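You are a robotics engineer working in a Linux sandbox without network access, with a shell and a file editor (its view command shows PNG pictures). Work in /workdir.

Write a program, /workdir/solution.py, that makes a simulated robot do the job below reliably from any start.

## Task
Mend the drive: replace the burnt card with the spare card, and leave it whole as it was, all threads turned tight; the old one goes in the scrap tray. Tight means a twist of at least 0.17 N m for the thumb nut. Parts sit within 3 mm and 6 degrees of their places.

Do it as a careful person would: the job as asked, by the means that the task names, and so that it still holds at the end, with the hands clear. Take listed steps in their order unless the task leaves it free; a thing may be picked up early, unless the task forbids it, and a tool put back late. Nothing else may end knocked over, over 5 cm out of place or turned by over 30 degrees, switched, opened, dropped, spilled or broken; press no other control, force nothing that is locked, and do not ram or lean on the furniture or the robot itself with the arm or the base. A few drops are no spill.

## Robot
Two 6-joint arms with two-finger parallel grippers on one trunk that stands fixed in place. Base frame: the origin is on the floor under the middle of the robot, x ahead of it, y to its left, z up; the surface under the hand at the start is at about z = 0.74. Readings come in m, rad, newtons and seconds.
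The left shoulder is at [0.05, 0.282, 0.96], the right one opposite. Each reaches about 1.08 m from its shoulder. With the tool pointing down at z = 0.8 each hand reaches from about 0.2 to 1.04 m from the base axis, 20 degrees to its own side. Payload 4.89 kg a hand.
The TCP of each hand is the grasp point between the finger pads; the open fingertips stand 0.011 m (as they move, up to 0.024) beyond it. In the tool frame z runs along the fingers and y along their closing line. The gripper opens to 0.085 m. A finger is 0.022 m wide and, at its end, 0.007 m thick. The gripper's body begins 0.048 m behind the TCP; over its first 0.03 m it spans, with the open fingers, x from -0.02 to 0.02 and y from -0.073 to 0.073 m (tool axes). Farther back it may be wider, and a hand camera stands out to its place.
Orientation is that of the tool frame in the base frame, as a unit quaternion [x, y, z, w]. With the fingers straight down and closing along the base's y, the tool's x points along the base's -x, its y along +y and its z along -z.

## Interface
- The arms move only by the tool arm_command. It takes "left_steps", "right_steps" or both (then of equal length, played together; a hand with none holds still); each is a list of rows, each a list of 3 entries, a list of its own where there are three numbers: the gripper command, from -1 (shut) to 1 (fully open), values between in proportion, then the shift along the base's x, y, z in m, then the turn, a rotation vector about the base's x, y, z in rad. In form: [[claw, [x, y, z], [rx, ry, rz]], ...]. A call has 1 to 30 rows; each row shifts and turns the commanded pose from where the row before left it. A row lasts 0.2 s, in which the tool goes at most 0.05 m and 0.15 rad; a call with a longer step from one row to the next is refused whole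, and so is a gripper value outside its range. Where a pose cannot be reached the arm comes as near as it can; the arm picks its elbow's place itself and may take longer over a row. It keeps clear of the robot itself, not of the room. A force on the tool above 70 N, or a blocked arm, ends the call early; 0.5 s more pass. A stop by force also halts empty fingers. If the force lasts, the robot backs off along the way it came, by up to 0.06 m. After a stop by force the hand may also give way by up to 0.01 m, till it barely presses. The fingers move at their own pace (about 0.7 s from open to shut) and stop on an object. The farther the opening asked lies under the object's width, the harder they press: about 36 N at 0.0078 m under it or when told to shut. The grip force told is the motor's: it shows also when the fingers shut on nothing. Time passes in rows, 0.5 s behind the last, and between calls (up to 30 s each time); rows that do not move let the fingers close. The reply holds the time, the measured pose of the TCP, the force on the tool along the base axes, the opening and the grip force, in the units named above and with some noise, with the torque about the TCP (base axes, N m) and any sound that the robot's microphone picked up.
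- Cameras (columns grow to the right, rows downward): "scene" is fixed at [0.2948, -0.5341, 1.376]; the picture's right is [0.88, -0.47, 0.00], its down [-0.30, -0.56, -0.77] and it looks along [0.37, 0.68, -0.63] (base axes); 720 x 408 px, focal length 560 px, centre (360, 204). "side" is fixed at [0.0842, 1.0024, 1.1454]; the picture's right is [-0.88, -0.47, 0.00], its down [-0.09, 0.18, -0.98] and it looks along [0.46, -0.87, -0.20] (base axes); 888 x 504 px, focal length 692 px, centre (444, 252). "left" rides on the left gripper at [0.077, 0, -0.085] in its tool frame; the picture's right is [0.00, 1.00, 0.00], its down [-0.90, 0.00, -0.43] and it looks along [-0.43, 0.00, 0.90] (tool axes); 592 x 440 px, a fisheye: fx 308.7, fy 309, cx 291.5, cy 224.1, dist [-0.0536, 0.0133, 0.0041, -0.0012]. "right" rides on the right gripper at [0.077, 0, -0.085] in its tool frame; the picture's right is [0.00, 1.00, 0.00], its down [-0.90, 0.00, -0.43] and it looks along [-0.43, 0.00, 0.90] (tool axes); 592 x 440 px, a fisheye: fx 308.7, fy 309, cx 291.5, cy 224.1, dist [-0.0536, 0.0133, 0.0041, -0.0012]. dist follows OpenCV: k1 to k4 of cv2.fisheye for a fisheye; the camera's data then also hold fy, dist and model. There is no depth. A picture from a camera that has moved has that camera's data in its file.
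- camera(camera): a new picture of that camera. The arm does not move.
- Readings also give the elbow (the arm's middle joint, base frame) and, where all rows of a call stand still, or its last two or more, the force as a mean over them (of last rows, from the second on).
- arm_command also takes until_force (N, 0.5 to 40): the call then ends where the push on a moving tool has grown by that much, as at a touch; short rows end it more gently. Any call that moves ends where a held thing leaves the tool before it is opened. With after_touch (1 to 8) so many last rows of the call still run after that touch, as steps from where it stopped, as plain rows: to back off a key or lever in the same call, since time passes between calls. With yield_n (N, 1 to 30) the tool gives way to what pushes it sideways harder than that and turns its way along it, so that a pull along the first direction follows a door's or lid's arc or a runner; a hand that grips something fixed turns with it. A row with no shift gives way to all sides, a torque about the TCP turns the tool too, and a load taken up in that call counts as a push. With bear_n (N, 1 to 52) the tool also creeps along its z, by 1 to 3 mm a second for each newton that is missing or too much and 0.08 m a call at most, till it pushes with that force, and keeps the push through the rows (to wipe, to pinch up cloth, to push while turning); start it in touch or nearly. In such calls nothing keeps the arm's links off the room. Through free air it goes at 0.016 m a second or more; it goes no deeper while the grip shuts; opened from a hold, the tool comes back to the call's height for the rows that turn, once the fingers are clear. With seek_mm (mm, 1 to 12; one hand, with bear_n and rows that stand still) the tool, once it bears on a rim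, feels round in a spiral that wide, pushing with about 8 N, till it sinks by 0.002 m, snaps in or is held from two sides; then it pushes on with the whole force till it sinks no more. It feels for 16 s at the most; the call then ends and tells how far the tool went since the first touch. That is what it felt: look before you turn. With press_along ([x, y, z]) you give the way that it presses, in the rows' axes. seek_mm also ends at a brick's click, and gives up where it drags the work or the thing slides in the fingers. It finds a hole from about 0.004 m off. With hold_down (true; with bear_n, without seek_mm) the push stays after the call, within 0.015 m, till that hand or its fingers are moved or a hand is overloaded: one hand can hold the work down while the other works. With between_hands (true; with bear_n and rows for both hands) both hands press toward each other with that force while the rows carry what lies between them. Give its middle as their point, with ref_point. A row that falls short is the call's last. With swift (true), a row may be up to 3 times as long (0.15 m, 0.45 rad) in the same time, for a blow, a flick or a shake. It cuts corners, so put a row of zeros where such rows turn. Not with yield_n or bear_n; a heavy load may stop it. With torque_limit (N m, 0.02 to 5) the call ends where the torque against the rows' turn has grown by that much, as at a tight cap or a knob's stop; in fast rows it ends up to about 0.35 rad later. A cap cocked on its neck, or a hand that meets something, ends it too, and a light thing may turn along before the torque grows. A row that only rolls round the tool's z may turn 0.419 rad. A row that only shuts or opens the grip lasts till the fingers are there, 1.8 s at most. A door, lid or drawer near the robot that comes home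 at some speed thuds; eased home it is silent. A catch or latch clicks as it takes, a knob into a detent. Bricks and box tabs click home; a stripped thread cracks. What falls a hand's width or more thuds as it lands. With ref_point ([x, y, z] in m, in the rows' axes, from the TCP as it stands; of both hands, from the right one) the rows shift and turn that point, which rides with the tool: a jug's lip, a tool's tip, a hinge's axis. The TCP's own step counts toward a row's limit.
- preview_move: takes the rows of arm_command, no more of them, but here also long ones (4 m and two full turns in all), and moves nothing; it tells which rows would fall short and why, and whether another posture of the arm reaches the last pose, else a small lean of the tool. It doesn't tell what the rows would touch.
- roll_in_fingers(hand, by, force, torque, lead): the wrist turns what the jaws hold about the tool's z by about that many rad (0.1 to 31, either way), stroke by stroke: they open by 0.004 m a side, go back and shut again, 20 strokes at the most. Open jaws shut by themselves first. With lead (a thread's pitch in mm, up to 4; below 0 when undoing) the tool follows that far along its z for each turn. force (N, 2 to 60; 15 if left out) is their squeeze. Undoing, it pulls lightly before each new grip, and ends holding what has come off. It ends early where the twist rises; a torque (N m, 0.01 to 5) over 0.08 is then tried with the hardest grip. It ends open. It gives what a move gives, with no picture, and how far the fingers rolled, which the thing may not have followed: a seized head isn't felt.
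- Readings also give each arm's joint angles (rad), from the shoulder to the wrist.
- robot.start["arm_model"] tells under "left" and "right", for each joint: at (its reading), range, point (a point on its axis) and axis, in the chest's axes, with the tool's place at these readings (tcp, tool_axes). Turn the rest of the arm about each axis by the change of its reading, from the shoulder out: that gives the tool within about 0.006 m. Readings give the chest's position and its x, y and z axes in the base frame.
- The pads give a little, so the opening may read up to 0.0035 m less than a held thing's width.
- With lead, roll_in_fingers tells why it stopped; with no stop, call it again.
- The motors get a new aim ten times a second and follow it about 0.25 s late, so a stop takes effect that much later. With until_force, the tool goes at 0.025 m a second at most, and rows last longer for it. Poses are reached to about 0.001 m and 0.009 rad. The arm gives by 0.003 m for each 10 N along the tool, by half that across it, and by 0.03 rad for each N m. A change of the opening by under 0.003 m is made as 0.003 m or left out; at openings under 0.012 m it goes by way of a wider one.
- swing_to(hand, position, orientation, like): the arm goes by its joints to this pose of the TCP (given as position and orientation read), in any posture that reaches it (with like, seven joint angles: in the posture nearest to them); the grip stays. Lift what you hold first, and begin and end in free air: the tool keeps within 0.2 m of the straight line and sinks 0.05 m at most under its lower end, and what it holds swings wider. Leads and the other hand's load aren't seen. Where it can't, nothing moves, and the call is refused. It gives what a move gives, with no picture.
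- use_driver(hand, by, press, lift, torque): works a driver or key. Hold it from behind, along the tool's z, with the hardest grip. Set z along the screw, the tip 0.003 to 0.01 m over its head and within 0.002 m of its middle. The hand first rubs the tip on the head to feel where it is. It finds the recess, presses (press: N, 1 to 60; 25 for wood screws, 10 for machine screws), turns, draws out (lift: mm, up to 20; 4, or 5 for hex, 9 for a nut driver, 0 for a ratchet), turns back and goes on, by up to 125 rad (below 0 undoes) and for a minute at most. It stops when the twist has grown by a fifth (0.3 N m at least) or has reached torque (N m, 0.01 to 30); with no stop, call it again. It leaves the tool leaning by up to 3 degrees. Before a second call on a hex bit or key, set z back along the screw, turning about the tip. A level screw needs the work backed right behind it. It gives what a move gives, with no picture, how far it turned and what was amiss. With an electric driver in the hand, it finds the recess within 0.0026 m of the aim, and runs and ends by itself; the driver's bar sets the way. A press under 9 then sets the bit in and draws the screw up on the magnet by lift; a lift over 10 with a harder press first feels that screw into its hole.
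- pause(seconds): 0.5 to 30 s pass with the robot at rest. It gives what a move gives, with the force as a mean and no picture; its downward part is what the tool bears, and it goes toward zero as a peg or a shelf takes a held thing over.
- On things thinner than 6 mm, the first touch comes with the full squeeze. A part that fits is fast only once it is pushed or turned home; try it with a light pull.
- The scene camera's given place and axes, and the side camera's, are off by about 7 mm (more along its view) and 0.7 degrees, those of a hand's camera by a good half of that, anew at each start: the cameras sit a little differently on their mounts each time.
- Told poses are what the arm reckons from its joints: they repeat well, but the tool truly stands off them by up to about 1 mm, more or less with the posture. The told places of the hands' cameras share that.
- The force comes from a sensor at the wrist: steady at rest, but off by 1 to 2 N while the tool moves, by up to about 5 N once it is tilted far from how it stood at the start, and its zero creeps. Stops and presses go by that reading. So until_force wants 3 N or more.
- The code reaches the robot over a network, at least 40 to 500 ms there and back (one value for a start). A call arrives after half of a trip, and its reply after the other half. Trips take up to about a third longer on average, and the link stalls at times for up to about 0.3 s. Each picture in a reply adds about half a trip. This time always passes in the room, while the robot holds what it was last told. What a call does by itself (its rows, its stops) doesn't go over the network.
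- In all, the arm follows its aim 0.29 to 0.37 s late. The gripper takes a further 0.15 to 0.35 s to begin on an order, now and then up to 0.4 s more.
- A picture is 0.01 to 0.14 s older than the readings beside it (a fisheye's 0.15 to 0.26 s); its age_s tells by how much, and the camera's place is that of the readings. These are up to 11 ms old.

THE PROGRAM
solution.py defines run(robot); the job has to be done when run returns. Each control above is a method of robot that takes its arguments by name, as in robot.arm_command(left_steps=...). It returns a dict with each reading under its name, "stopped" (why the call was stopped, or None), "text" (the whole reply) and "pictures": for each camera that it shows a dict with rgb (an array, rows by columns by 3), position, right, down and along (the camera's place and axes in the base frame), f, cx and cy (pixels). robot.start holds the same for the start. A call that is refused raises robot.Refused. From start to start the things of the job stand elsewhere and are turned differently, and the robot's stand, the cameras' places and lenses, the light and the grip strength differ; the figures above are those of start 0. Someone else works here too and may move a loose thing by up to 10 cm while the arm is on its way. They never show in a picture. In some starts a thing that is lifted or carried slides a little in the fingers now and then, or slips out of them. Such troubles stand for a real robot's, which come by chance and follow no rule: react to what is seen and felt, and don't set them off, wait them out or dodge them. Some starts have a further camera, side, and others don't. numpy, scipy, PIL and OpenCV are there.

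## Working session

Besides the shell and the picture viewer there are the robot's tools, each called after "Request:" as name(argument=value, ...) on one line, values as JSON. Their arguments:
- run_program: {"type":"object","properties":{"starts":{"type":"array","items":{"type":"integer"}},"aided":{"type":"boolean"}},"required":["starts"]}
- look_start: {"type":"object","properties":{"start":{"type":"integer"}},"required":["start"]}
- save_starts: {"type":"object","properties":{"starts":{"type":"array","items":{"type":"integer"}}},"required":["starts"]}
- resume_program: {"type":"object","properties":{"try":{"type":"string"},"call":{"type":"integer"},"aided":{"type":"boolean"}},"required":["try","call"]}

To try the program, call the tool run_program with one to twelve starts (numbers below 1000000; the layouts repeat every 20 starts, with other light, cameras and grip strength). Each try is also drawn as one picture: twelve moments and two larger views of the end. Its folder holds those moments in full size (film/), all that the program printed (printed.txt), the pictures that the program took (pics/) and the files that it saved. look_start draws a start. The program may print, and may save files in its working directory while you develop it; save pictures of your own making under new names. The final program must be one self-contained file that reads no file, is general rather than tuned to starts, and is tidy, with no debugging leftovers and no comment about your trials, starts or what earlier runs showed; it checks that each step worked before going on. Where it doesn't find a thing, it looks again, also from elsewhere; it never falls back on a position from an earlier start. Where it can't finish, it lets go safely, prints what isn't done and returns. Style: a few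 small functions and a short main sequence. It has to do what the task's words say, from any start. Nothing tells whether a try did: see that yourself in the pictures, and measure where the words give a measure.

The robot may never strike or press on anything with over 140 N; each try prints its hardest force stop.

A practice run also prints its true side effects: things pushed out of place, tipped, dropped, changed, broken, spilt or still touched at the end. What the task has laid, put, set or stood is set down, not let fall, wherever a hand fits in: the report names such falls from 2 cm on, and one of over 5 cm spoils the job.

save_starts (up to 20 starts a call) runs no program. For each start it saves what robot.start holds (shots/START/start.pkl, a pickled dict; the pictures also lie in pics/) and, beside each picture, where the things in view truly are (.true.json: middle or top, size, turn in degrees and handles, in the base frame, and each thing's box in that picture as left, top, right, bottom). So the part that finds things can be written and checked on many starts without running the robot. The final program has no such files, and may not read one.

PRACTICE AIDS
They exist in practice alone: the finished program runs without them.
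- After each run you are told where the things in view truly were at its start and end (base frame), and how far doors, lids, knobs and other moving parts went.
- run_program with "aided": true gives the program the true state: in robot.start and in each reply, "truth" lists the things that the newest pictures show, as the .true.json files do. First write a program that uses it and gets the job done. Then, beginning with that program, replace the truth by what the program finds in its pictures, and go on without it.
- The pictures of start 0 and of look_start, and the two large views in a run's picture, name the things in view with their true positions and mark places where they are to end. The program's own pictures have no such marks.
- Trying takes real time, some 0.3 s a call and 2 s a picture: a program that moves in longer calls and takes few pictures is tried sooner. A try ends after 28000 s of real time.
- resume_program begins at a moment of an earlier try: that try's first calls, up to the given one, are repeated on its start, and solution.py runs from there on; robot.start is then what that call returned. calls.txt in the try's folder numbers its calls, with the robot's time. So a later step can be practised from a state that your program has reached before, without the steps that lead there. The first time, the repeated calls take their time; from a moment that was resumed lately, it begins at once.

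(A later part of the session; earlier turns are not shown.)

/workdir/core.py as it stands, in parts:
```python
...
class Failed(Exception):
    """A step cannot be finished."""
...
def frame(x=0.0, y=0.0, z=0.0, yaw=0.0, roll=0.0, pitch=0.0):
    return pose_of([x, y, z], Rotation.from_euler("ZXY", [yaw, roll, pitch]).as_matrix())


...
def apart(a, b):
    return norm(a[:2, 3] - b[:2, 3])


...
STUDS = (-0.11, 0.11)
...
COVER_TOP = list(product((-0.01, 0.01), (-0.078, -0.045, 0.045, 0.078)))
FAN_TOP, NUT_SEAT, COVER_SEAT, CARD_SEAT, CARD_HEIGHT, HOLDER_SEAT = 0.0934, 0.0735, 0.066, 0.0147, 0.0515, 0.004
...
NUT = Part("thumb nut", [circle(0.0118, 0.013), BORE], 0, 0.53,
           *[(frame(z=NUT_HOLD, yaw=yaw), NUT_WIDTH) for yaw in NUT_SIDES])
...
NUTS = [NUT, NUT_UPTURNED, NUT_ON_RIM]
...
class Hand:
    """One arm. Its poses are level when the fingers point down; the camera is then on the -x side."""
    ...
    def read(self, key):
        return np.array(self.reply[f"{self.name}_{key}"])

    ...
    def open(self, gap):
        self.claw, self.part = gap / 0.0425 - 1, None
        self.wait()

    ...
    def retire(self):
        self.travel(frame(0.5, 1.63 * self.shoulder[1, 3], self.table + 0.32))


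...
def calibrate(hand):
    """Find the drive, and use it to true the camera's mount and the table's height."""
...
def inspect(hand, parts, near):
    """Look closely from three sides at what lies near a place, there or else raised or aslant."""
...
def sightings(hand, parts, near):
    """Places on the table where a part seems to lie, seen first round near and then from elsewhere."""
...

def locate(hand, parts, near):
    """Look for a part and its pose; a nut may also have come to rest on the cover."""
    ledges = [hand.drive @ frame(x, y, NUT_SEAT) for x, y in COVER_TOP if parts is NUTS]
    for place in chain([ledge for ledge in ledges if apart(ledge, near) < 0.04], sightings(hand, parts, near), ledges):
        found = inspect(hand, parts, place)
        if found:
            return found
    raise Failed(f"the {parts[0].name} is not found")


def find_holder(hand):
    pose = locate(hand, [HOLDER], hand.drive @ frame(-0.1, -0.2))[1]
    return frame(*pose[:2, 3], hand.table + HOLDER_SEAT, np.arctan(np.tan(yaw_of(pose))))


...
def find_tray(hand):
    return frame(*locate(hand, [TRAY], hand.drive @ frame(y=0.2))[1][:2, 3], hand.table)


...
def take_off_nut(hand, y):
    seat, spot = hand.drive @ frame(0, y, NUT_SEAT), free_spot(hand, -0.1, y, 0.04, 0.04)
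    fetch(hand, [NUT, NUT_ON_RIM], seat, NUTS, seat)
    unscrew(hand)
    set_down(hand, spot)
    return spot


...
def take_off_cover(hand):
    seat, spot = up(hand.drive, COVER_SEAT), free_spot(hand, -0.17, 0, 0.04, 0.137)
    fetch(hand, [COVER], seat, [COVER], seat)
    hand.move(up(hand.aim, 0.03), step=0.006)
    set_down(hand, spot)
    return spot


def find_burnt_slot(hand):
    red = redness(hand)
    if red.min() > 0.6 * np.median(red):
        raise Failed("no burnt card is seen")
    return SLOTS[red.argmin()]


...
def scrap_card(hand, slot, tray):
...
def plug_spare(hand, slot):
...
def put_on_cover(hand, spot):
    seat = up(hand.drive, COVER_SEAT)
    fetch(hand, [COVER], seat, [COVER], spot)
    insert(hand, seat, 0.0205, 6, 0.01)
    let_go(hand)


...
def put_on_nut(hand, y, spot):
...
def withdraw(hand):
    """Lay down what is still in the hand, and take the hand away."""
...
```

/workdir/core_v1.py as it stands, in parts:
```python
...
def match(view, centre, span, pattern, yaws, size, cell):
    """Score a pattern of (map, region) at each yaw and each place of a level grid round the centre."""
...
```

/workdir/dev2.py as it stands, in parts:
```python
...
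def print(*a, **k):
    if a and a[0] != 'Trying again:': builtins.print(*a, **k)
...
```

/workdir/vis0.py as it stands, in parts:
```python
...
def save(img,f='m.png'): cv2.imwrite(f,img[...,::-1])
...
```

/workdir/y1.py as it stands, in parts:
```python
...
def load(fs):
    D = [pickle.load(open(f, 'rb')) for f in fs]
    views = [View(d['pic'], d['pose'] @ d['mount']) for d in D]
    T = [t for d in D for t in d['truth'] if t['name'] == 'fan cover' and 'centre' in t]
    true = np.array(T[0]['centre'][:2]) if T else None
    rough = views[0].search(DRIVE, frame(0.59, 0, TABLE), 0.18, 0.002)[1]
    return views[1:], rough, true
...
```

```bash
cd /workdir && cat runs/048_start*/log.txt | grep "rejected" | python -c "
import sys,re
R=[]
for l in sys.stdin:
    m=re.match(r'(\d+) rejected (\d+) (\S+) \[(.*?)\] \S+ tilt (\d+) (\S+) \S+ (.*)',l)
    if not m: continue
    p=[float(x) for x in m.group(4).split()]
    t=eval(m.group(7))
    d=t and ((t[1][0]*1000-p[0])**2+(t[1][1]*1000-p[1])**2)**.5
    R.append((float(m.group(6)),m.group(3),p,m.group(5),t and t[0],t and t[3],d and round(d)))
C=[r for r in R if r[2][2]>795]
print(len(R),len(C))
for r in sorted(C,reverse=True)[:25]: print(r)
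"; grep -n "rejected\|inspect\|EVENT" runs/048_start1/log.txt | sed -n 1,60p | cut -c1-150
```

```text
91 47
(0.61, 'NUT_ON_RIM', [590.0, 43.0, 817.3], '19', 'thumb nut', 180, 32)
(0.56, 'NUT_ON_RIM', [614.1, 65.2, 814.2], '4', 'thumb nut', 90, 63)
(0.56, 'NUT_ON_RIM', [598.0, -86.8, 811.8], '16', 'thumb nut', 90, 23)
(0.55, 'NUT_ON_RIM', [604.6, 16.2, 833.0], '8', 'thumb nut', 90, 24)
(0.52, 'NUT_ON_RIM', [600.0, -138.0, 818.9], '13', 'thumb nut', 0, 36)
(0.52, 'NUT_ON_RIM', [598.8, 45.1, 810.6], '28', 'thumb nut', 90, 37)
(0.51, 'NUT_ON_RIM', [652.1, 145.2, 813.2], '6', 'thumb nut', 90, 47)
(0.51, 'NUT_ON_RIM', [598.2, 181.1, 812.8], '18', 'thumb nut', 90, 41)
(0.51, 'NUT_ON_RIM', [597.9, -90.0, 824.2], '2', 'thumb nut', 90, 24)
(0.51, 'NUT_ON_RIM', [591.0, -92.1, 811.0], '7', 'thumb nut', 0, 43)
(0.49, 'NUT_ON_RIM', [612.5, 159.3, 814.1], '15', 'thumb nut', 90, 7)
(0.49, 'NUT_ON_RIM', [607.0, -120.8, 823.4], '17', 'thumb nut', 90, 23)
(0.49, 'NUT_ON_RIM', [606.0, -138.1, 817.7], '13', 'burnt card', 0, 19)
(0.49, 'NUT_ON_RIM', [597.8, -77.7, 812.4], '9', 'thumb nut', 0, 27)
(0.49, 'NUT_ON_RIM', [587.2, 150.4, 817.6], '0', 'thumb nut', 90, 37)
(0.48, 'NUT_ON_RIM', [660.6, 144.9, 822.3], '14', 'thumb nut', 90, 47)
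(0.48, 'NUT_ON_RIM', [608.9, 194.4, 823.3], '16', 'thumb nut', 90, 48)
(0.48, 'NUT_ON_RIM', [605.3, -77.0, 818.6], '23', 'thumb nut', 0, 27)
(0.48, 'NUT_ON_RIM', [599.7, 153.6, 834.7], '14', 'thumb nut', 90, 33)
(0.47, 'NUT_ON_RIM', [599.9, 178.3, 808.8], '0', 'thumb nut', 90, 38)
(0.47, 'NUT_ON_RIM', [596.5, -77.9, 812.4], '6', 'thumb nut', 0, 27)
(0.47, 'NUT_ON_RIM', [594.8, 156.4, 815.5], '22', 'thumb nut', 90, 20)
(0.47, 'NUT_ON_RIM', [594.4, 158.7, 811.7], '8', 'thumb nut', 90, 40)
(0.46, 'NUT_ON_RIM', [714.8, -94.3, 824.1], '23', 'burnt card', 0, 28)
(0.46, 'NUT_ON_RIM', [617.3, 208.8, 817.8], '26', 'thumb nut', 90, 56)
4:70 inspect 10 NUT [609.1 209.7 813.6] -2.4 tilt 0 0.8 4.2 ('thumb nut', [0.609, 0.21, 0.82], -90.0, 0)
19:235 inspect 15 NUT [507.8 209.8 740.1] -0.0 tilt 0 0.97 6.2 ('thumb nut', [0.508, 0.21, 0.746], -143.0, 0)
25:324 inspect 20 NUT_ON_RIM [409.8  20.1 740.1] 90.6 tilt 0 0.83 6.8 ('thumb nut', [0.409, 0.018, 0.752], -180.0, 90)
27:364 EVENT DROP staged 0 rim ([6, 53, 85], 90)
29:382 rejected 24 NUT_ON_RIM [617.3 208.8 817.8] 180.0 tilt 26 0.46 21.1 ('thumb nut', [0.615, 0.153, 0.825], 140.0, 90)
30:418 rejected 27 NUT_ON_RIM [594.8 156.4 815.5] -179.4 tilt 22 0.47 19.8 ('thumb nut', [0.615, 0.153, 0.825], 140.0, 90)
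31:454 rejected 30 NUT_ON_RIM [612.5 159.3 814.1] 92.5 tilt 15 0.49 20.8 ('thumb nut', [0.615, 0.153, 0.825], 140.0, 90)
35:495 rejected 34 NUT_ON_RIM [621.6 135.5 737.6] 91.0 tilt 28 0.51 21.3 ('fan cover', [0.609, 0.1, 0.82], -90.0, 0)
42:536 rejected 38 NUT_ON_RIM [601.6 -21.2 734.9] 7.4 tilt 21 0.45 18.6 ('burnt card', [0.604, 0.031, 0.78], -90.0, 0)
46:571 rejected 41 NUT_UPTURNED [705.1 290.7 759.8] -0.6 tilt 12 0.49 20.1 ('scrap tray', [0.651, 0.291, 0.754], -38.0, 0)
50:607 rejected 44 NUT_ON_RIM [637.3 183.7 741.1] 179.0 tilt 13 0.55 18.0 ('thumb nut', [0.615, 0.153, 0.825], 140.0, 90)
57:649 rejected 49 NUT_ON_RIM [635.9 184.  740.7] 0.1 tilt 10 0.51 16.6 ('thumb nut', [0.615, 0.153, 0.825], 140.0, 90)
61:682 rejected 52 NUT_ON_RIM [646.1 -29.9 729.3] 2.5 tilt 38 0.44 17.4 ('burnt card', [0.604, 0.031, 0.78], -90.0, 0)
83:744 inspect 61 NUT_ON_RIM [576.2 168.9 740.1] 3.3 tilt 9 0.7 5.3 ('thumb nut', [0.615, 0.153, 0.825], 140.0, 90)
85:763 EVENT 763 something is in the way of the right hand
86:783 rejected 65 NUT_ON_RIM [583.1 174.  822.9] 177.9 tilt 31 0.43 17.0 ('thumb nut', [0.63, 0.141, 0.825], 140.0, 90)
90:820 rejected 69 NUT_ON_RIM [650.9 158.9 743.8] 166.1 tilt 10 0.36 16.3 ('thumb nut', [0.63, 0.141, 0.825], 140.0, 90)
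97:856 rejected 73 NUT_ON_RIM [610.9 -16.6 742. ] 171.6 tilt 38 0.48 16.7 ('burnt card', [0.604, 0.031, 0.78], -90.0, 0)
101:889 rejected 76 NUT_ON_RIM [696.5 287.6 736.1] 155.3 tilt 21 0.55 17.3 ('scrap tray', [0.651, 0.291, 0.754], -38.0, 0)
105:922 rejected 79 NUT_ON_RIM [637.6 151.9 739.6] 179.8 tilt 19 0.46 15.7 ('thumb nut', [0.63, 0.141, 0.825], 140.0, 90)
109:958 rejected 83 NUT_ON_RIM [652.7 113.1 744.1] 34.4 tilt 32 0.45 16.0 ('fan cover', [0.609, 0.1, 0.82], -90.0, 0)
134:1023 rejected 93 NUT_ON_RIM [629.7 -17.  761.1] -172.6 tilt 34 0.45 17.8 ('burnt card', [0.604, 0.031, 0.78], -90.0, 0)
138:1057 rejected 96 NUT_ON_RIM [668.6 126.6 745.5] -171.3 tilt 5 0.27 19.7 ('thumb nut', [0.63, 0.141, 0.825], 140.0, 90)
142:1092 rejected 99 NUT_ON_RIM [632.6 -29.8 736.2] -92.1 tilt 10 0.37 17.3 ('thumb nut', [0.609, -0.01, 0.82], -90.0, 0)
143:1126 rejected 102 NUT_ON_RIM [597.5  39.7 833.5] -90.2 tilt 10 0.45 17.2 ('thumb nut', [0.609, -0.01, 0.82], -90.0, 0)
144:1159 rejected 105 NUT_ON_RIM [589.6  59.9 814.1] -82.9 tilt 2 0.46 17.3 ('burnt card', [0.604, 0.031, 0.78], -90.0, 0)
145:1192 rejected 108 NUT_ON_RIM [599.7 153.6 834.7] 103.5 tilt 14 0.48 25.4 ('thumb nut', [0.63, 0.141, 0.825], 140.0, 90)
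146:1233 rejected 111 NUT_ON_RIM [594.4 158.7 811.7] -2.8 tilt 8 0.47 24.3 ('thumb nut', [0.63, 0.141, 0.825], 140.0, 90)
147:1273 rejected 114 NUT_ON_RIM [616.2  25.7 818. ] -0.4 tilt 17 0.4 27.0 ('thumb nut', [0.609, -0.01, 0.82], -90.0, 0)
148:1316 rejected 117 NUT_ON_RIM [605.2  75.5 811.8] -89.0 tilt 12 0.44 22.7 ('burnt card', [0.604, 0.031, 0.78], -90.0, 0)
149:1354 inspect 120 NUT_ON_RIM [634.5 139.5 813.6] -128.9 tilt 21 0.74 5.1 ('thumb nut', [0.63, 0.141, 0.825], 140.0, 90)
152:1407 EVENT 1407 the fingers did not close on the thumb nut
156:1431 inspect 125 NUT_ON_RIM [417.6  23.1 740.1] -23.8 tilt 0 0.92 4.2 ('thumb nut', [0.416, 0.024, 0.752], 66.0, 90)
159:1478 EVENT 1478 something is in the way of the right hand
163:1502 inspect 130 NUT_ON_RIM [481.4 103.2 740.1] -89.4 tilt 0 0.83 6.7 ('thumb nut', [0.481, 0.106, 0.752], 0.0, 90)
165:1557 EVENT 1557 the fingers did not close on the thumb nut
169:1582 inspect 135 NUT [435.   21.7 740.1] -0.0 tilt 0 0.91 4.5 ('thumb nut', [0.435, 0.022, 0.746], -102.0, 0)
175:1647 inspect 141 NUT [510.1 208.8 740.1] -0.0 tilt 0 0.95 4.6 ('thumb nut', [0.51, 0.209, 0.746], -103.0, 0)
177:1679 EVENT DROP staged 0 upright ([15, 64, 80], 0)
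179:1697 rejected 145 NUT_ON_RIM [611.8 218.2 812.6] -3.5 tilt 0 0.45 15.6 ('thumb nut', [0.624, 0.164, 0.82], -140.0, 0)
180:1728 inspect 148 NUT [623.8 164.1 813.6] -3.9 tilt 0 0.99 16.4 ('thumb nut', [0.624, 0.164, 0.82], -140.0, 0)
186:1802 inspect 154 NUT [509.3 209.8 740.1] -0.0 tilt 0 0.98 4.6 ('thumb nut', [0.509, 0.21, 0.746], -136.0, 0)
192:1889 inspect 159 NUT_ON_RIM [412.5  18.9 740.1] 89.9 tilt 16 0.93 4.6 ('thumb nut', [0.409, 0.018, 0.752], 180.0, 90)
194:1926 EVENT DROP staged 0 rim ([15, 49, 85], 90)
196:1944 rejected 163 NUT_ON_RIM [587.4 195.6 824.9] -176.8 tilt 19 0.43 14.9 ('thumb nut', [0.624, 0.149, 0.825], 123.0, 90)
197:1975 rejected 166 NUT_ON_RIM [608.9 194.4 823.3] -1.2 tilt 16 0.48 22.3 ('thumb nut', [0.624, 0.149, 0.825], 123.0, 90)
198:2013 rejected 169 NUT_ON_RIM [599.9 178.3 808.8] 179.6 tilt 0 0.47 20.3 ('thumb nut', [0.624, 0.149, 0.825], 123.0, 90)
202:2053 rejected 173 NUT_ON_RIM [630.5 128.7 740.4] 118.8 tilt 14 0.45 26.3 ('thumb nut', [0.624, 0.149, 0.825], 123.0, 90)
209:2100 rejected 177 NUT_ON_RIM [604.1 -23.9 741.3] 179.3 tilt 14 0.47 22.0 ('burnt card', [0.604, 0.031, 0.78], -90.0, 0)
213:2137 rejected 180 NUT_ON_RIM [700.8 291.  756.6] -128.2 tilt 10 0.53 25.9 ('scrap tray', [0.651, 0.291, 0.754], -38.0, 0)
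217:2179 rejected 183 NUT_ON_RIM [615.  155.5 741.8] -85.4 tilt 4 0.48 25.9 ('thumb nut', [0.624, 0.149, 0.825], 123.0, 90)
224:2230 rejected 188 NUT_ON_RIM [650.3 154.4 739. ] -0.3 tilt 26 0.46 26.6 ('thumb nut', [0.624, 0.149, 0.825], 123.0, 90)
228:2272 rejected 191 NUT_ON_RIM [661.5 160.5 730.8] -23.0 tilt 22 0.42 26.9 ('thumb nut', [0.624, 0.149, 0.825], 123.0, 90)
250:2344 rejected 200 NUT_ON_RIM [639.  106.2 740.1] -180.0 tilt 7 0.57 22.0 ('fan cover', [0.609, 0.1, 0.82], -90.0, 0)
254:2382 rejected 203 NUT_ON_RIM [574.9 120.8 735.3] 2.5 tilt 17 0.62 22.7 ('fan cover', [0.609, 0.1, 0.82], -90.0, 0)
258:2420 rejected 206 NUT_ON_RIM [576.2 169.  737.9] -0.2 tilt 9 0.64 27.8 ('thumb nut', [0.624, 0.149, 0.825], 123.0, 90)
259:2464 rejected 209 NUT_ON_RIM [601.4  40.1 828. ] 2.3 tilt 24 0.43 30.4 ('thumb nut', [0.609, -0.01, 0.82], -90.0, 0)
260:2510 rejected 212 NUT_ON_RIM [602.3  68.3 826.6] -0.2 tilt 5 0.44 29.0 ('burnt card', [0.604, 0.031, 0.78], -90.0, 0)
261:2555 rejected 215 NUT_ON_RIM [587.2 150.4 817.6] 92.6 tilt 0 0.49 19.7 ('thumb nut', [0.624, 0.149, 0.825], 123.0, 90)
262:2590 rejected 218 NUT_ON_RIM [598.2 181.1 812.8] -1.8 tilt 18 0.51 18.6 ('thumb nut', [0.624, 0.149, 0.825], 123.0, 90)
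```

```bash
cd /workdir && python - <<'E'
s=open('core.py').read()
old=s[s.index('def locate(hand, parts, near):'):s.index('def find_holder(hand):')]
new='''def locate(hand, parts, near):
    """Look for a part and its pose; a nut may also have come to rest on the cover."""
    ledges = [hand.drive @ frame(x, y, NUT_SEAT) for x, y in COVER_TOP if parts is NUTS]
    close = [ledge for ledge in ledges if apart(ledge, near) < 0.08]
    for place in chain(close, sightings(hand, parts, near), ledges):
        found = inspect(hand, parts, place)
        if found:
            return found
    raise Failed(f"the {parts[0].name} is not found")


'''
open('core.py','w').write(s.replace(old,new))
E
awk 'length>120' core.py; cp core.py core_v6.py; cp core.py solution.py; python -c "import solution"; diff core_v5.py core_v6.py
```

```text
2c2
< from itertools import cycle, product
---
> from itertools import chain, cycle, product
121a122
> COVER_TOP = list(product((-0.01, 0.01), (-0.078, -0.045, 0.045, 0.078)))
428,429c429,430
< def locate(hand, parts, near):
<     """Look for a part and its pose, first round near and then from elsewhere; parked nuts are passed over."""
---
> def sightings(hand, parts, near):
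>     """Places on the table where a part seems to lie, seen first round near and then from elsewhere."""
432c433
<     tried = list(hand.parked)
---
>     known = list(hand.parked)
436c437
<             score, rough = max((view.search(part, middle, 0.2, 0.0015, tried) for part in parts), key=itemgetter(0))
---
>             score, rough = max((view.search(part, middle, 0.2, 0.0015, known) for part in parts), key=itemgetter(0))
439,442c440,451
<             found = inspect(hand, parts, rough)
<             if found:
<                 return found
<             tried.append(rough)
---
>             known.append(rough)
>             yield rough
> 
> 
> def locate(hand, parts, near):
>     """Look for a part and its pose; a nut may also have come to rest on the cover."""
>     ledges = [hand.drive @ frame(x, y, NUT_SEAT) for x, y in COVER_TOP if parts is NUTS]
>     close = [ledge for ledge in ledges if apart(ledge, near) < 0.08]
>     for place in chain(close, sightings(hand, parts, near), ledges):
>         found = inspect(hand, parts, place)
>         if found:
>             return found
```

Request:
run_program(starts=[187], aided=true)

```text
start 187: the program ran to its end; ended at 1088 s after 528 calls; force stops 0; side effects: none; picture: runs/049_start187/film.png
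truly, at the start (base frame, m): fan cover middle [0.609, 0.0, 0.82], turned -90.0 degrees; red card middle [0.604, 0.069, 0.78], turned -90.0 degrees; red card middle [0.604, 0.023, 0.78], turned -90.0 degrees; red card middle [0.604, -0.023, 0.78], turned -90.0 degrees; spare card middle [0.51, -0.179, 0.77], turned -59.0 degrees; thumb nut middle [0.609, 0.11, 0.82], turned -90.0 degrees; thumb nut middle [0.609, -0.11, 0.82], turned -90.0 degrees; burnt card middle [0.604, -0.069, 0.78], turned -90.0 degrees; scrap tray top [0.617, 0.203, 0.744], turned 158.0 degrees; scrap tray middle [0.617, 0.203, 0.754], turned 158.0 degrees; card holder middle [0.515, -0.176, 0.751], turned -59.0 degrees
truly, at the end (base frame, m): fan cover middle [0.609, 0.0, 0.82], turned -90.0 degrees; red card middle [0.604, 0.069, 0.78], turned -90.0 degrees; red card middle [0.604, 0.023, 0.78], turned -90.0 degrees; red card middle [0.604, -0.023, 0.78], turned -90.0 degrees; spare card middle [0.604, -0.069, 0.78], turned -90.0 degrees; thumb nut middle [0.609, 0.11, 0.82], turned -176.0 degrees; thumb nut middle [0.609, -0.11, 0.82], turned -174.0 degrees; burnt card middle [0.616, 0.21, 0.75], turned 179.0 degrees; scrap tray top [0.617, 0.203, 0.744], turned 158.0 degrees; card holder middle [0.515, -0.176, 0.751], turned -59.0 degrees; scrap tray middle [0.617, 0.203, 0.754], turned 158.0 degrees
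```

```bash
cd /workdir && cat e_tight.py | head -60; sed -n 214,236p runs/047_start187/calls.txt; cat runs/047_start187/pics/000_right.json; ls runs/047_start187/pics | grep -c json
```

```text
def run(robot):
    robot.start['pictures'] = {**robot.camera(camera='right')['pictures'], **robot.camera(camera='left')['pictures']}
    hand = Hand(robot, 'right'); Hand(robot, 'left').retire()
    hand.travel(frame(0.62, 0, 1.03))
    nuts = sorted([t for t in robot.camera(camera='right')['truth'] if t['name'] == 'thumb nut' and 'centre' in t], key=lambda t: t['centre'][1])
    for nut in nuts:
        x, y, _ = nut['centre']
        def yaw():
            T = [t for t in robot.camera(camera='right')['truth'] if t['name'] == 'thumb nut' and 'centre' in t]
            return min(T, key=lambda t: abs(t['centre'][1] - y))['yaw']
        z = TABLE + NUT_SEAT + NUT_HOLD
        hand.open(0.04); hand.travel(frame(x, y, z + 0.03, 1.5)); hand.move(frame(x, y, z, 1.5), step=0.004)
        hand.grip(NUT, NUT_WIDTH); hand.wait(3)
        rows = []
        for limit in (0.17, 0.2, 0.23, 0.26, 0.3, 0.33, 0.36):
            stopped = hand.twist(-0.8, 0.03, torque_limit=limit)
            hand.wait(12)
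            rows.append('%.2f:%s%d' % (limit, 'stop@' if stopped else 'free@', yaw()))
        print('nut y=%.2f yaw %s tightening:' % (y, nut['yaw']), ' '.join(rows), 'grip', hand.read('grasp_force'))
        let_go(hand)
214 410.3 s arm_command
215 411.4 s arm_command
216 413.1 s arm_command
217 414.7 s arm_command
218 417.8 s arm_command
219 419.7 s arm_command
220 422.9 s arm_command
221 424.0 s arm_command
222 425.8 s arm_command
223 427.3 s arm_command
224 430.4 s arm_command
225 431.9 s arm_command
226 435.0 s arm_command
227 436.1 s arm_command
228 438.0 s arm_command
229 439.7 s arm_command
230 441.4 s arm_command
231 445.3 s arm_command
232 446.4 s arm_command
233 447.5 s arm_command
234 447.7 s camera
235 449.7 s arm_command
236 452.4 s arm_command
{"position": [0.5083, -0.2406, 1.199], "right": [-0.0002, 1.0, 0.0001], "down": [0.9034, 0.0001, 0.4287], "along": [0.4287, 0.0002, -0.9034], "f": 308.7, "cx": 291.5, "cy": 224.1, "fy": 309.0, "dist": [-0.0536, 0.0133, 0.0041, -0.0012], "model": "fisheye", "age_s": 0.203}68
```

```bash
cd /workdir && cat > e_187.py <<'E'
def run(robot):
    robot.start['pictures'] = {**robot.camera(camera='right')['pictures'], **robot.camera(camera='left')['pictures']}
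    left, right = Hand(robot, 'left'), Hand(robot, 'right')
    right.open(0.07)
    for hand, other in ((left, right), (right, left)):
        other.retire()
        calibrate(hand)
    right.parked.append(frame(0.509, -0.097, right.table))
    _inspect = inspect
    def traced(hand, parts, near):
        r = _inspect(hand, parts, near)
        if parts[0] is NUT: print('inspect', np.round(near[:3, 3], 3), r and (NUTS.index(r[0]), np.round(r[1][:3, 3], 3)))
        return r
    globals()['inspect'] = traced
    right.parked.append(take_off_nut(right, STUDS[1]))
    cover_spot = take_off_cover(right)
    right.retire()
    slot = find_burnt_slot(left)
    scrap_card(left, slot, find_tray(left))
    left.retire()
    plug_spare(right, slot)
    put_on_cover(right, cover_spot)
    for y in STUDS:
        put_on_nut(right, y, right.parked.pop(0))
    withdraw(right)
E
cat core.py e_187.py > solution.py
```

```text
(no output)
```

Request:
resume_program(try="047_start187", call=230)

```text
start 187: the program ran to its end; ended at 1573 s after 516 calls; force stops 0; side effects: none; picture: runs/050_start187/film.png
truly, at the start (base frame, m): fan cover middle [0.609, 0.0, 0.82], turned -90.0 degrees; red card middle [0.604, 0.069, 0.78], turned -90.0 degrees; red card middle [0.604, 0.023, 0.78], turned -90.0 degrees; red card middle [0.604, -0.023, 0.78], turned -90.0 degrees; spare card middle [0.51, -0.179, 0.77], turned -59.0 degrees; thumb nut middle [0.609, 0.11, 0.82], turned -90.0 degrees; thumb nut middle [0.609, -0.11, 0.82], turned -90.0 degrees; burnt card middle [0.604, -0.069, 0.78], turned -90.0 degrees; scrap tray top [0.617, 0.203, 0.744], turned 158.0 degrees; scrap tray middle [0.617, 0.203, 0.754], turned 158.0 degrees; card holder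 middle [0.515, -0.176, 0.751], turned -59.0 degrees
truly, at the end (base frame, m): fan cover middle [0.61, 0.0, 0.82], turned -90.0 degrees; red card middle [0.604, 0.069, 0.78], turned -90.0 degrees; red card middle [0.604, 0.023, 0.78], turned -90.0 degrees; red card middle [0.604, -0.023, 0.78], turned -90.0 degrees; spare card middle [0.603, -0.069, 0.78], turned -90.0 degrees; thumb nut middle [0.609, 0.11, 0.82], turned 165.0 degrees; thumb nut middle [0.609, -0.11, 0.82], turned -171.0 degrees; burnt card middle [0.618, 0.207, 0.75], turned -179.0 degrees; scrap tray top [0.617, 0.203, 0.744], turned 159.0 degrees; card holder middle [0.515, -0.176, 0.751], turned -59.0 degrees; scrap tray middle [0.617, 0.203, 0.754], turned 159.0 degrees
inspect [0.609 0.11  0.813] None
inspect [0.599 0.045 0.813] None
inspect [0.599 0.078 0.813] (2, array([0.59 , 0.086, 0.813]))
Trying again: the thumb nut had to be set upright.
inspect [ 0.409 -0.121  0.74 ] (0, array([ 0.409, -0.121,  0.74 ]))
inspect [ 0.508 -0.096  0.74 ] (0, array([ 0.508, -0.096,  0.74 ]))
inspect [0.508 0.11  0.74 ] (0, array([0.508, 0.11 , 0.74 ]))
Trying again: the fingers did not close on the thumb nut.
inspect [0.527 0.042 0.74 ] (0, array([0.528, 0.042, 0.74 ]))
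Trying again: something is in the way of the right hand.
inspect [0.599 0.045 0.813] None
inspect [0.599 0.078 0.813] None
inspect [0.527 0.042 0.74 ] (0, array([0.528, 0.042, 0.74 ]))
```

```bash
cd /workdir && cp core_v6.py solution.py && cmp core.py solution.py
```

```text
(no output)
```

Request:
run_program(starts=[192,193,194,195,196,197,198,199,200,201])

```text
start 192: the program ran to its end; ended at 1376 s after 617 calls; force stops 0; side effects: none; picture: runs/051_start192/film.png
truly, at the start (base frame, m): fan cover middle [0.609, 0.05, 0.82], turned -90.0 degrees; red card middle [0.604, 0.119, 0.78], turned -90.0 degrees; red card middle [0.604, 0.073, 0.78], turned -90.0 degrees; red card middle [0.604, 0.027, 0.78], turned -90.0 degrees; spare card middle [0.562, -0.17, 0.77], turned -85.0 degrees; thumb nut middle [0.609, 0.16, 0.82], turned -90.0 degrees; thumb nut middle [0.609, -0.06, 0.82], turned -90.0 degrees; burnt card middle [0.604, -0.019, 0.78], turned -90.0 degrees; scrap tray top [0.594, 0.28, 0.744], turned -90.0 degrees; scrap tray middle [0.594, 0.28, 0.754], turned -90.0 degrees; leaflet middle [0.879, 0.115, 0.873], turned -82.0 degrees; card holder middle [0.567, -0.169, 0.751], turned -85.0 degrees
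truly, at the end (base frame, m): fan cover middle [0.609, 0.05, 0.82], turned -90.0 degrees; red card middle [0.604, 0.119, 0.78], turned -90.0 degrees; red card middle [0.604, 0.073, 0.78], turned -90.0 degrees; red card middle [0.604, 0.027, 0.78], turned -90.0 degrees; spare card middle [0.604, -0.019, 0.78], turned -90.0 degrees; thumb nut middle [0.609, 0.16, 0.82], turned -174.0 degrees; thumb nut middle [0.609, -0.06, 0.82], turned 88.0 degrees; burnt card middle [0.597, 0.288, 0.75], turned -176.0 degrees; scrap tray top [0.594, 0.28, 0.744], turned -90.0 degrees; scrap tray middle [0.594, 0.28, 0.754], turned -90.0 degrees; card holder middle [0.565, -0.173, 0.751], turned -88.0 degrees
Trying again: the thumb nut slipped out of the fingers.

start 193: the program ran to its end; ended at 1451 s after 715 calls; force stops 0; side effects: none; picture: runs/051_start193/film.png
truly, at the start (base frame, m): fan cover middle [0.609, 0.05, 0.82], turned -90.0 degrees; red card middle [0.604, 0.119, 0.78], turned -90.0 degrees; red card middle [0.604, 0.073, 0.78], turned -90.0 degrees; red card middle [0.604, 0.027, 0.78], turned -90.0 degrees; spare card middle [0.575, -0.145, 0.77], turned -72.0 degrees; thumb nut middle [0.609, 0.16, 0.82], turned -90.0 degrees; thumb nut middle [0.609, -0.06, 0.82], turned -90.0 degrees; burnt card middle [0.604, -0.019, 0.78], turned -90.0 degrees; scrap tray top [0.706, -0.016, 0.744], turned 177.0 degrees; card holder middle [0.581, -0.144, 0.751], turned -72.0 degrees; scrap tray middle [0.706, -0.016, 0.754], turned 177.0 degrees; leaflet middle [0.895, -0.036, 0.873], turned -94.0 degrees
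truly, at the end (base frame, m): fan cover middle [0.609, 0.05, 0.82], turned -90.0 degrees; red card middle [0.604, 0.119, 0.78], turned -90.0 degrees; red card middle [0.604, 0.073, 0.78], turned -90.0 degrees; red card middle [0.604, 0.027, 0.78], turned -90.0 degrees; spare card middle [0.604, -0.019, 0.78], turned -90.0 degrees; thumb nut middle [0.609, 0.16, 0.82], turned -178.0 degrees; thumb nut middle [0.609, -0.06, 0.82], turned 17.0 degrees; burnt card middle [0.702, -0.015, 0.75], turned 178.0 degrees; scrap tray top [0.706, -0.017, 0.744], turned 177.0 degrees; card holder middle [0.581, -0.144, 0.751], turned -72.0 degrees
Trying again: the thumb nut slipped out of the fingers.
Trying again: the fingers did not close on the thumb nut.
Trying again: the thumb nut slipped out of the fingers.

start 194: the program ran to its end; ended at 1036 s after 525 calls; force stops 0; side effects: none; picture: runs/051_start194/film.png
truly, at the start (base frame, m): fan cover middle [0.609, 0.0, 0.82], turned -90.0 degrees; red card middle [0.604, 0.069, 0.78], turned -90.0 degrees; red card middle [0.604, 0.023, 0.78], turned -90.0 degrees; red card middle [0.604, -0.023, 0.78], turned -90.0 degrees; spare card middle [0.607, -0.193, 0.77], turned -121.0 degrees; thumb nut middle [0.609, 0.11, 0.82], turned -90.0 degrees; thumb nut middle [0.609, -0.11, 0.82], turned -90.0 degrees; burnt card middle [0.604, -0.069, 0.78], turned -90.0 degrees; scrap tray top [0.631, 0.204, 0.744], turned -32.0 degrees; scrap tray middle [0.631, 0.204, 0.754], turned -32.0 degrees; card holder middle [0.612, -0.195, 0.751], turned -121.0 degrees
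truly, at the end (base frame, m): fan cover middle [0.609, 0.0, 0.82], turned -90.0 degrees; red card middle [0.604, 0.069, 0.78], turned -90.0 degrees; red card middle [0.604, 0.023, 0.78], turned -90.0 degrees; red card middle [0.604, -0.023, 0.78], turned -90.0 degrees; spare card middle [0.603, -0.069, 0.78], turned -90.0 degrees; thumb nut middle [0.609, 0.11, 0.82], turned -173.0 degrees; thumb nut middle [0.609, -0.11, 0.82], turned -178.0 degrees; burnt card middle [0.63, 0.207, 0.75], turned -179.0 degrees; scrap tray top [0.631, 0.204, 0.744], turned -32.0 degrees; card holder middle [0.611, -0.195, 0.751], turned -121.0 degrees; scrap tray middle [0.631, 0.204, 0.754], turned -32.0 degrees

start 195: the program ran to its end; ended at 1115 s after 549 calls; force stops 0; side effects: none; picture: runs/051_start195/film.png
truly, at the start (base frame, m): fan cover middle [0.609, -0.1, 0.82], turned -90.0 degrees; red card middle [0.604, -0.031, 0.78], turned -90.0 degrees; red card middle [0.604, -0.077, 0.78], turned -90.0 degrees; red card middle [0.604, -0.123, 0.78], turned -90.0 degrees; spare card middle [0.645, -0.333, 0.77], turned -127.0 degrees; thumb nut middle [0.609, 0.01, 0.82], turned -90.0 degrees; thumb nut middle [0.609, -0.21, 0.82], turned -90.0 degrees; burnt card middle [0.604, -0.169, 0.78], turned -90.0 degrees; scrap tray top [0.594, 0.13, 0.744], turned -90.0 degrees; scrap tray middle [0.594, 0.13, 0.754], turned -90.0 degrees; card holder middle [0.649, -0.336, 0.751], turned -127.0 degrees; leaflet middle [0.842, 0.007, 0.873], turned -87.0 degrees
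truly, at the end (base frame, m): fan cover middle [0.609, -0.1, 0.82], turned -90.0 degrees; red card middle [0.604, -0.031, 0.78], turned -90.0 degrees; red card middle [0.604, -0.077, 0.78], turned -90.0 degrees; red card middle [0.604, -0.123, 0.78], turned -90.0 degrees; spare card middle [0.604, -0.169, 0.78], turned -90.0 degrees; thumb nut middle [0.609, 0.01, 0.82], turned -175.0 degrees; thumb nut middle [0.609, -0.21, 0.82], turned -178.0 degrees; burnt card middle [0.598, 0.135, 0.75], turned 171.0 degrees; scrap tray top [0.594, 0.13, 0.744], turned -90.0 degrees; card holder middle [0.649, -0.336, 0.751], turned -127.0 degrees
Trying again: the fingers did not close on the fan cover.

start 196: the program ran to its end; ended at 1641 s after 726 calls; force stops 0; side effects: none; picture: runs/051_start196/film.png
truly, at the start (base frame, m): fan cover middle [0.609, -0.05, 0.82], turned -90.0 degrees; red card middle [0.604, 0.019, 0.78], turned -90.0 degrees; red card middle [0.604, -0.027, 0.78], turned -90.0 degrees; red card middle [0.604, -0.073, 0.78], turned -90.0 degrees; spare card middle [0.703, -0.127, 0.77], turned -97.0 degrees; thumb nut middle [0.609, 0.06, 0.82], turned -90.0 degrees; thumb nut middle [0.609, -0.16, 0.82], turned -90.0 degrees; burnt card middle [0.604, -0.119, 0.78], turned -90.0 degrees; scrap tray top [0.584, 0.148, 0.744], turned -170.0 degrees; scrap tray middle [0.584, 0.148, 0.754], turned -170.0 degrees; card holder middle [0.708, -0.128, 0.751], turned -97.0 degrees; leaflet middle [0.881, 0.059, 0.873], turned -95.0 degrees
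truly, at the end (base frame, m): fan cover middle [0.608, -0.05, 0.82], turned -90.0 degrees; red card middle [0.604, 0.019, 0.78], turned -90.0 degrees; red card middle [0.604, -0.027, 0.78], turned -90.0 degrees; red card middle [0.604, -0.073, 0.78], turned -90.0 degrees; spare card middle [0.604, -0.118, 0.78], turned -90.0 degrees; thumb nut middle [0.609, 0.06, 0.82], turned -163.0 degrees; thumb nut middle [0.609, -0.16, 0.82], turned -169.0 degrees; burnt card middle [0.58, 0.161, 0.75], turned 179.0 degrees; scrap tray top [0.585, 0.157, 0.744], turned -174.0 degrees; scrap tray middle [0.585, 0.157, 0.754], turned -174.0 degrees
Trying again: the thumb nut slipped out of the fingers.
Trying again: the thumb nut slipped out of the fingers.
Trying again: the thumb nut had to be set upright.

start 197: the program ran to its end; ended at 1304 s after 618 calls; force stops 0; side effects: none; picture: runs/051_start197/film.png
truly, at the start (base frame, m): fan cover middle [0.609, 0.05, 0.82], turned -90.0 degrees; red card middle [0.604, 0.119, 0.78], turned -90.0 degrees; red card middle [0.604, 0.073, 0.78], turned -90.0 degrees; red card middle [0.604, 0.027, 0.78], turned -90.0 degrees; spare card middle [0.448, -0.029, 0.77], turned -120.0 degrees; thumb nut middle [0.609, 0.16, 0.82], turned -90.0 degrees; thumb nut middle [0.609, -0.06, 0.82], turned -90.0 degrees; burnt card middle [0.604, -0.019, 0.78], turned -90.0 degrees; scrap tray top [0.614, 0.252, 0.744], turned -158.0 degrees; card holder middle [0.453, -0.032, 0.751], turned -120.0 degrees; scrap tray middle [0.614, 0.252, 0.754], turned -158.0 degrees; leaflet middle [0.845, 0.01, 0.873], turned -92.0 degrees
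truly, at the end (base frame, m): fan cover middle [0.609, 0.05, 0.82], turned -90.0 degrees; red card middle [0.604, 0.119, 0.78], turned -90.0 degrees; red card middle [0.604, 0.073, 0.78], turned -90.0 degrees; red card middle [0.604, 0.027, 0.78], turned -90.0 degrees; spare card middle [0.605, -0.019, 0.78], turned -90.0 degrees; thumb nut middle [0.609, 0.16, 0.82], turned -169.0 degrees; thumb nut middle [0.609, -0.06, 0.82], turned -40.0 degrees; burnt card middle [0.612, 0.256, 0.75], turned -179.0 degrees; scrap tray top [0.614, 0.252, 0.744], turned -158.0 degrees; scrap tray middle [0.614, 0.252, 0.754], turned -158.0 degrees
Trying again: the thumb nut slipped out of the fingers.
Trying again: the thumb nut had to be set upright.

start 198: the program ran to its end; ended at 1137 s after 588 calls; force stops 0; side effects: none; picture: runs/051_start198/film.png
truly, at the start (base frame, m): fan cover middle [0.659, 0.0, 0.82], turned -90.0 degrees; red card middle [0.654, 0.069, 0.78], turned -90.0 degrees; red card middle [0.654, 0.023, 0.78], turned -90.0 degrees; red card middle [0.654, -0.023, 0.78], turned -90.0 degrees; spare card middle [0.557, -0.189, 0.77], turned -86.0 degrees; thumb nut middle [0.659, 0.11, 0.82], turned -90.0 degrees; thumb nut middle [0.659, -0.11, 0.82], turned -90.0 degrees; burnt card middle [0.654, -0.069, 0.78], turned -90.0 degrees; scrap tray top [0.644, 0.23, 0.744], turned -90.0 degrees; scrap tray middle [0.644, 0.23, 0.754], turned -90.0 degrees; card holder middle [0.563, -0.189, 0.751], turned -86.0 degrees; leaflet middle [0.912, 0.01, 0.873], turned -73.0 degrees
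truly, at the end (base frame, m): fan cover middle [0.659, 0.0, 0.82], turned -90.0 degrees; red card middle [0.654, 0.069, 0.78], turned -90.0 degrees; red card middle [0.654, 0.023, 0.78], turned -90.0 degrees; red card middle [0.654, -0.023, 0.78], turned -90.0 degrees; spare card middle [0.653, -0.069, 0.78], turned -90.0 degrees; thumb nut middle [0.659, 0.11, 0.82], turned -178.0 degrees; thumb nut middle [0.659, -0.11, 0.82], turned -171.0 degrees; burnt card middle [0.642, 0.23, 0.75], turned -177.0 degrees; scrap tray top [0.644, 0.23, 0.744], turned -90.0 degrees; scrap tray middle [0.644, 0.23, 0.754], turned -90.0 degrees; card holder middle [0.562, -0.189, 0.751], turned -86.0 degrees
Trying again: the thumb nut slipped out of the fingers.
Trying again: the fingers did not close on the fan cover.

start 199: the program ran to its end; ended at 1071 s after 549 calls; force stops 0; side effects: none; picture: runs/051_start199/film.png
truly, at the start (base frame, m): fan cover middle [0.659, 0.0, 0.82], turned -90.0 degrees; red card middle [0.654, 0.069, 0.78], turned -90.0 degrees; red card middle [0.654, 0.023, 0.78], turned -90.0 degrees; red card middle [0.654, -0.023, 0.78], turned -90.0 degrees; spare card middle [0.496, -0.168, 0.77], turned -99.0 degrees; thumb nut middle [0.659, 0.11, 0.82], turned -90.0 degrees; thumb nut middle [0.659, -0.11, 0.82], turned -90.0 degrees; burnt card middle [0.654, -0.069, 0.78], turned -90.0 degrees; scrap tray top [0.714, 0.189, 0.744], turned -1.0 degrees; scrap tray middle [0.714, 0.189, 0.754], turned -1.0 degrees; card holder middle [0.502, -0.169, 0.751], turned -99.0 degrees
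truly, at the end (base frame, m): fan cover middle [0.659, 0.0, 0.82], turned -90.0 degrees; red card middle [0.654, 0.069, 0.78], turned -90.0 degrees; red card middle [0.654, 0.023, 0.78], turned -90.0 degrees; red card middle [0.654, -0.023, 0.78], turned -90.0 degrees; spare card middle [0.653, -0.069, 0.78], turned -90.0 degrees; thumb nut middle [0.659, 0.11, 0.82], turned -173.0 degrees; thumb nut middle [0.659, -0.11, 0.82], turned -172.0 degrees; burnt card middle [0.714, 0.191, 0.75], turned -173.0 degrees; scrap tray top [0.714, 0.189, 0.744], turned -1.0 degrees; card holder middle [0.502, -0.169, 0.751], turned -99.0 degrees
Trying again: the fingers did not close on the fan cover.

start 200: the program ran to its end; ended at 1077 s after 553 calls; force stops 0; side effects: none; picture: runs/051_start200/film.png
truly, at the start (base frame, m): fan cover middle [0.609, 0.0, 0.82], turned -90.0 degrees; red card middle [0.604, 0.069, 0.78], turned -90.0 degrees; red card middle [0.604, 0.023, 0.78], turned -90.0 degrees; red card middle [0.604, -0.023, 0.78], turned -90.0 degrees; spare card middle [0.689, -0.154, 0.77], turned -103.0 degrees; thumb nut middle [0.609, 0.11, 0.82], turned -90.0 degrees; thumb nut middle [0.609, -0.11, 0.82], turned -90.0 degrees; burnt card middle [0.604, -0.069, 0.78], turned -90.0 degrees; scrap tray top [0.695, 0.143, 0.744], turned 94.0 degrees; scrap tray middle [0.695, 0.143, 0.754], turned 94.0 degrees; card holder middle [0.694, -0.155, 0.751], turned -103.0 degrees
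truly, at the end (base frame, m): fan cover middle [0.608, 0.001, 0.82], turned -90.0 degrees; red card middle [0.604, 0.069, 0.78], turned -90.0 degrees; red card middle [0.604, 0.023, 0.78], turned -90.0 degrees; red card middle [0.604, -0.023, 0.78], turned -90.0 degrees; spare card middle [0.605, -0.069, 0.78], turned -90.0 degrees; thumb nut middle [0.609, 0.11, 0.82], turned -175.0 degrees; thumb nut middle [0.609, -0.11, 0.82], turned -174.0 degrees; burnt card middle [0.686, 0.149, 0.75], turned 164.0 degrees; scrap tray top [0.695, 0.143, 0.744], turned 94.0 degrees
Trying again: the fingers did not close on the fan cover.

start 201: the program ran to its end; ended at 1129 s after 569 calls; force stops 0; side effects: none; picture: runs/051_start201/film.png
truly, at the start (base frame, m): fan cover middle [0.609, 0.1, 0.82], turned -90.0 degrees; red card middle [0.604, 0.169, 0.78], turned -90.0 degrees; red card middle [0.604, 0.123, 0.78], turned -90.0 degrees; red card middle [0.604, 0.077, 0.78], turned -90.0 degrees; spare card middle [0.492, -0.074, 0.77], turned -115.0 degrees; thumb nut middle [0.609, 0.21, 0.82], turned -90.0 degrees; thumb nut middle [0.609, -0.01, 0.82], turned -90.0 degrees; burnt card middle [0.604, 0.031, 0.78], turned -90.0 degrees; scrap tray top [0.651, 0.291, 0.744], turned -38.0 degrees; card holder middle [0.497, -0.076, 0.751], turned -115.0 degrees; scrap tray middle [0.651, 0.291, 0.754], turned -38.0 degrees
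truly, at the end (base frame, m): fan cover middle [0.609, 0.1, 0.82], turned -90.0 degrees; red card middle [0.604, 0.169, 0.78], turned -90.0 degrees; red card middle [0.604, 0.123, 0.78], turned -90.0 degrees; red card middle [0.604, 0.077, 0.78], turned -90.0 degrees; spare card middle [0.603, 0.031, 0.78], turned -90.0 degrees; thumb nut middle [0.609, 0.21, 0.82], turned -176.0 degrees; thumb nut middle [0.609, -0.01, 0.82], turned -171.0 degrees; burnt card middle [0.648, 0.294, 0.75], turned 178.0 degrees; scrap tray top [0.651, 0.291, 0.744], turned -38.0 degrees; scrap tray middle [0.651, 0.291, 0.754], turned -38.0 degrees
Trying again: the fan cover slipped out of the fingers.
Trying again: the fingers did not close on the fan cover.
```

```bash
cd /workdir; for s in 195 198 199 200 201; do python - $s <<'E'
import sys,glob,json
s=sys.argv[1]
out=[]
for f in sorted(glob.glob(f'runs/051_start{s}/pics/*_right.json')):
    d=json.load(open(f)); n=int(f.split('/')[-1][:3])
    if n>270 and abs(d['right'][1]-1)<0.02 and d['position'][2]<0.99: out.append((n,round(d['position'][0]+0.077,3),round(d['position'][1],3)))
print(s,out)
E
done
```

```text
195 [(293, 0.611, -0.1), (370, 0.652, -0.336), (405, 0.442, -0.1), (428, 0.416, -0.033), (456, 0.511, -0.211), (538, 0.511, 0.011)]
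198 [(288, 0.649, 0.077), (305, 0.513, 0.108), (334, 0.66, -0.001), (411, 0.564, -0.19), (446, 0.489, -0.0), (469, 0.496, -0.097), (497, 0.56, -0.111), (578, 0.573, 0.109)]
199 [(292, 0.658, 0.001), (369, 0.5, -0.168), (404, 0.488, 0.001), (427, 0.501, 0.09), (456, 0.568, -0.1), (537, 0.559, 0.111)]
200 [(297, 0.609, 0.002), (373, 0.699, -0.154), (411, 0.44, 0.003), (434, 0.401, 0.071), (463, 0.511, -0.109), (544, 0.509, 0.111)]
201 [(292, 0.608, 0.101), (369, 0.497, -0.074), (404, 0.438, 0.101), (427, 0.433, 0.101), (450, 0.441, 0.17), (478, 0.507, 0.003), (559, 0.508, 0.211)]
```

```bash
cd /workdir && python - <<'E'
from PIL import Image, ImageDraw
import glob
rows=[('195',405),('198',446),('199',404),('200',411),('201',427)]
m=Image.new('RGB',(5*355,2*264))
for k,(s,n) in enumerate(rows):
    fs=sorted(glob.glob(f'runs/051_start{s}/pics/*_right.png'))
    i=[int(f.split('/')[-1][:3]) for f in fs].index(n)
    for r,j in enumerate((i,i+1)):
        im=Image.open(fs[j]).resize((355,264)); ImageDraw.Draw(im).text((120,2),s+' '+fs[j].split('/')[-1][:3],fill='yellow'); m.paste(im,(k*355,r*264))
m.save('m.png')
E
```

```text
(no output)
```

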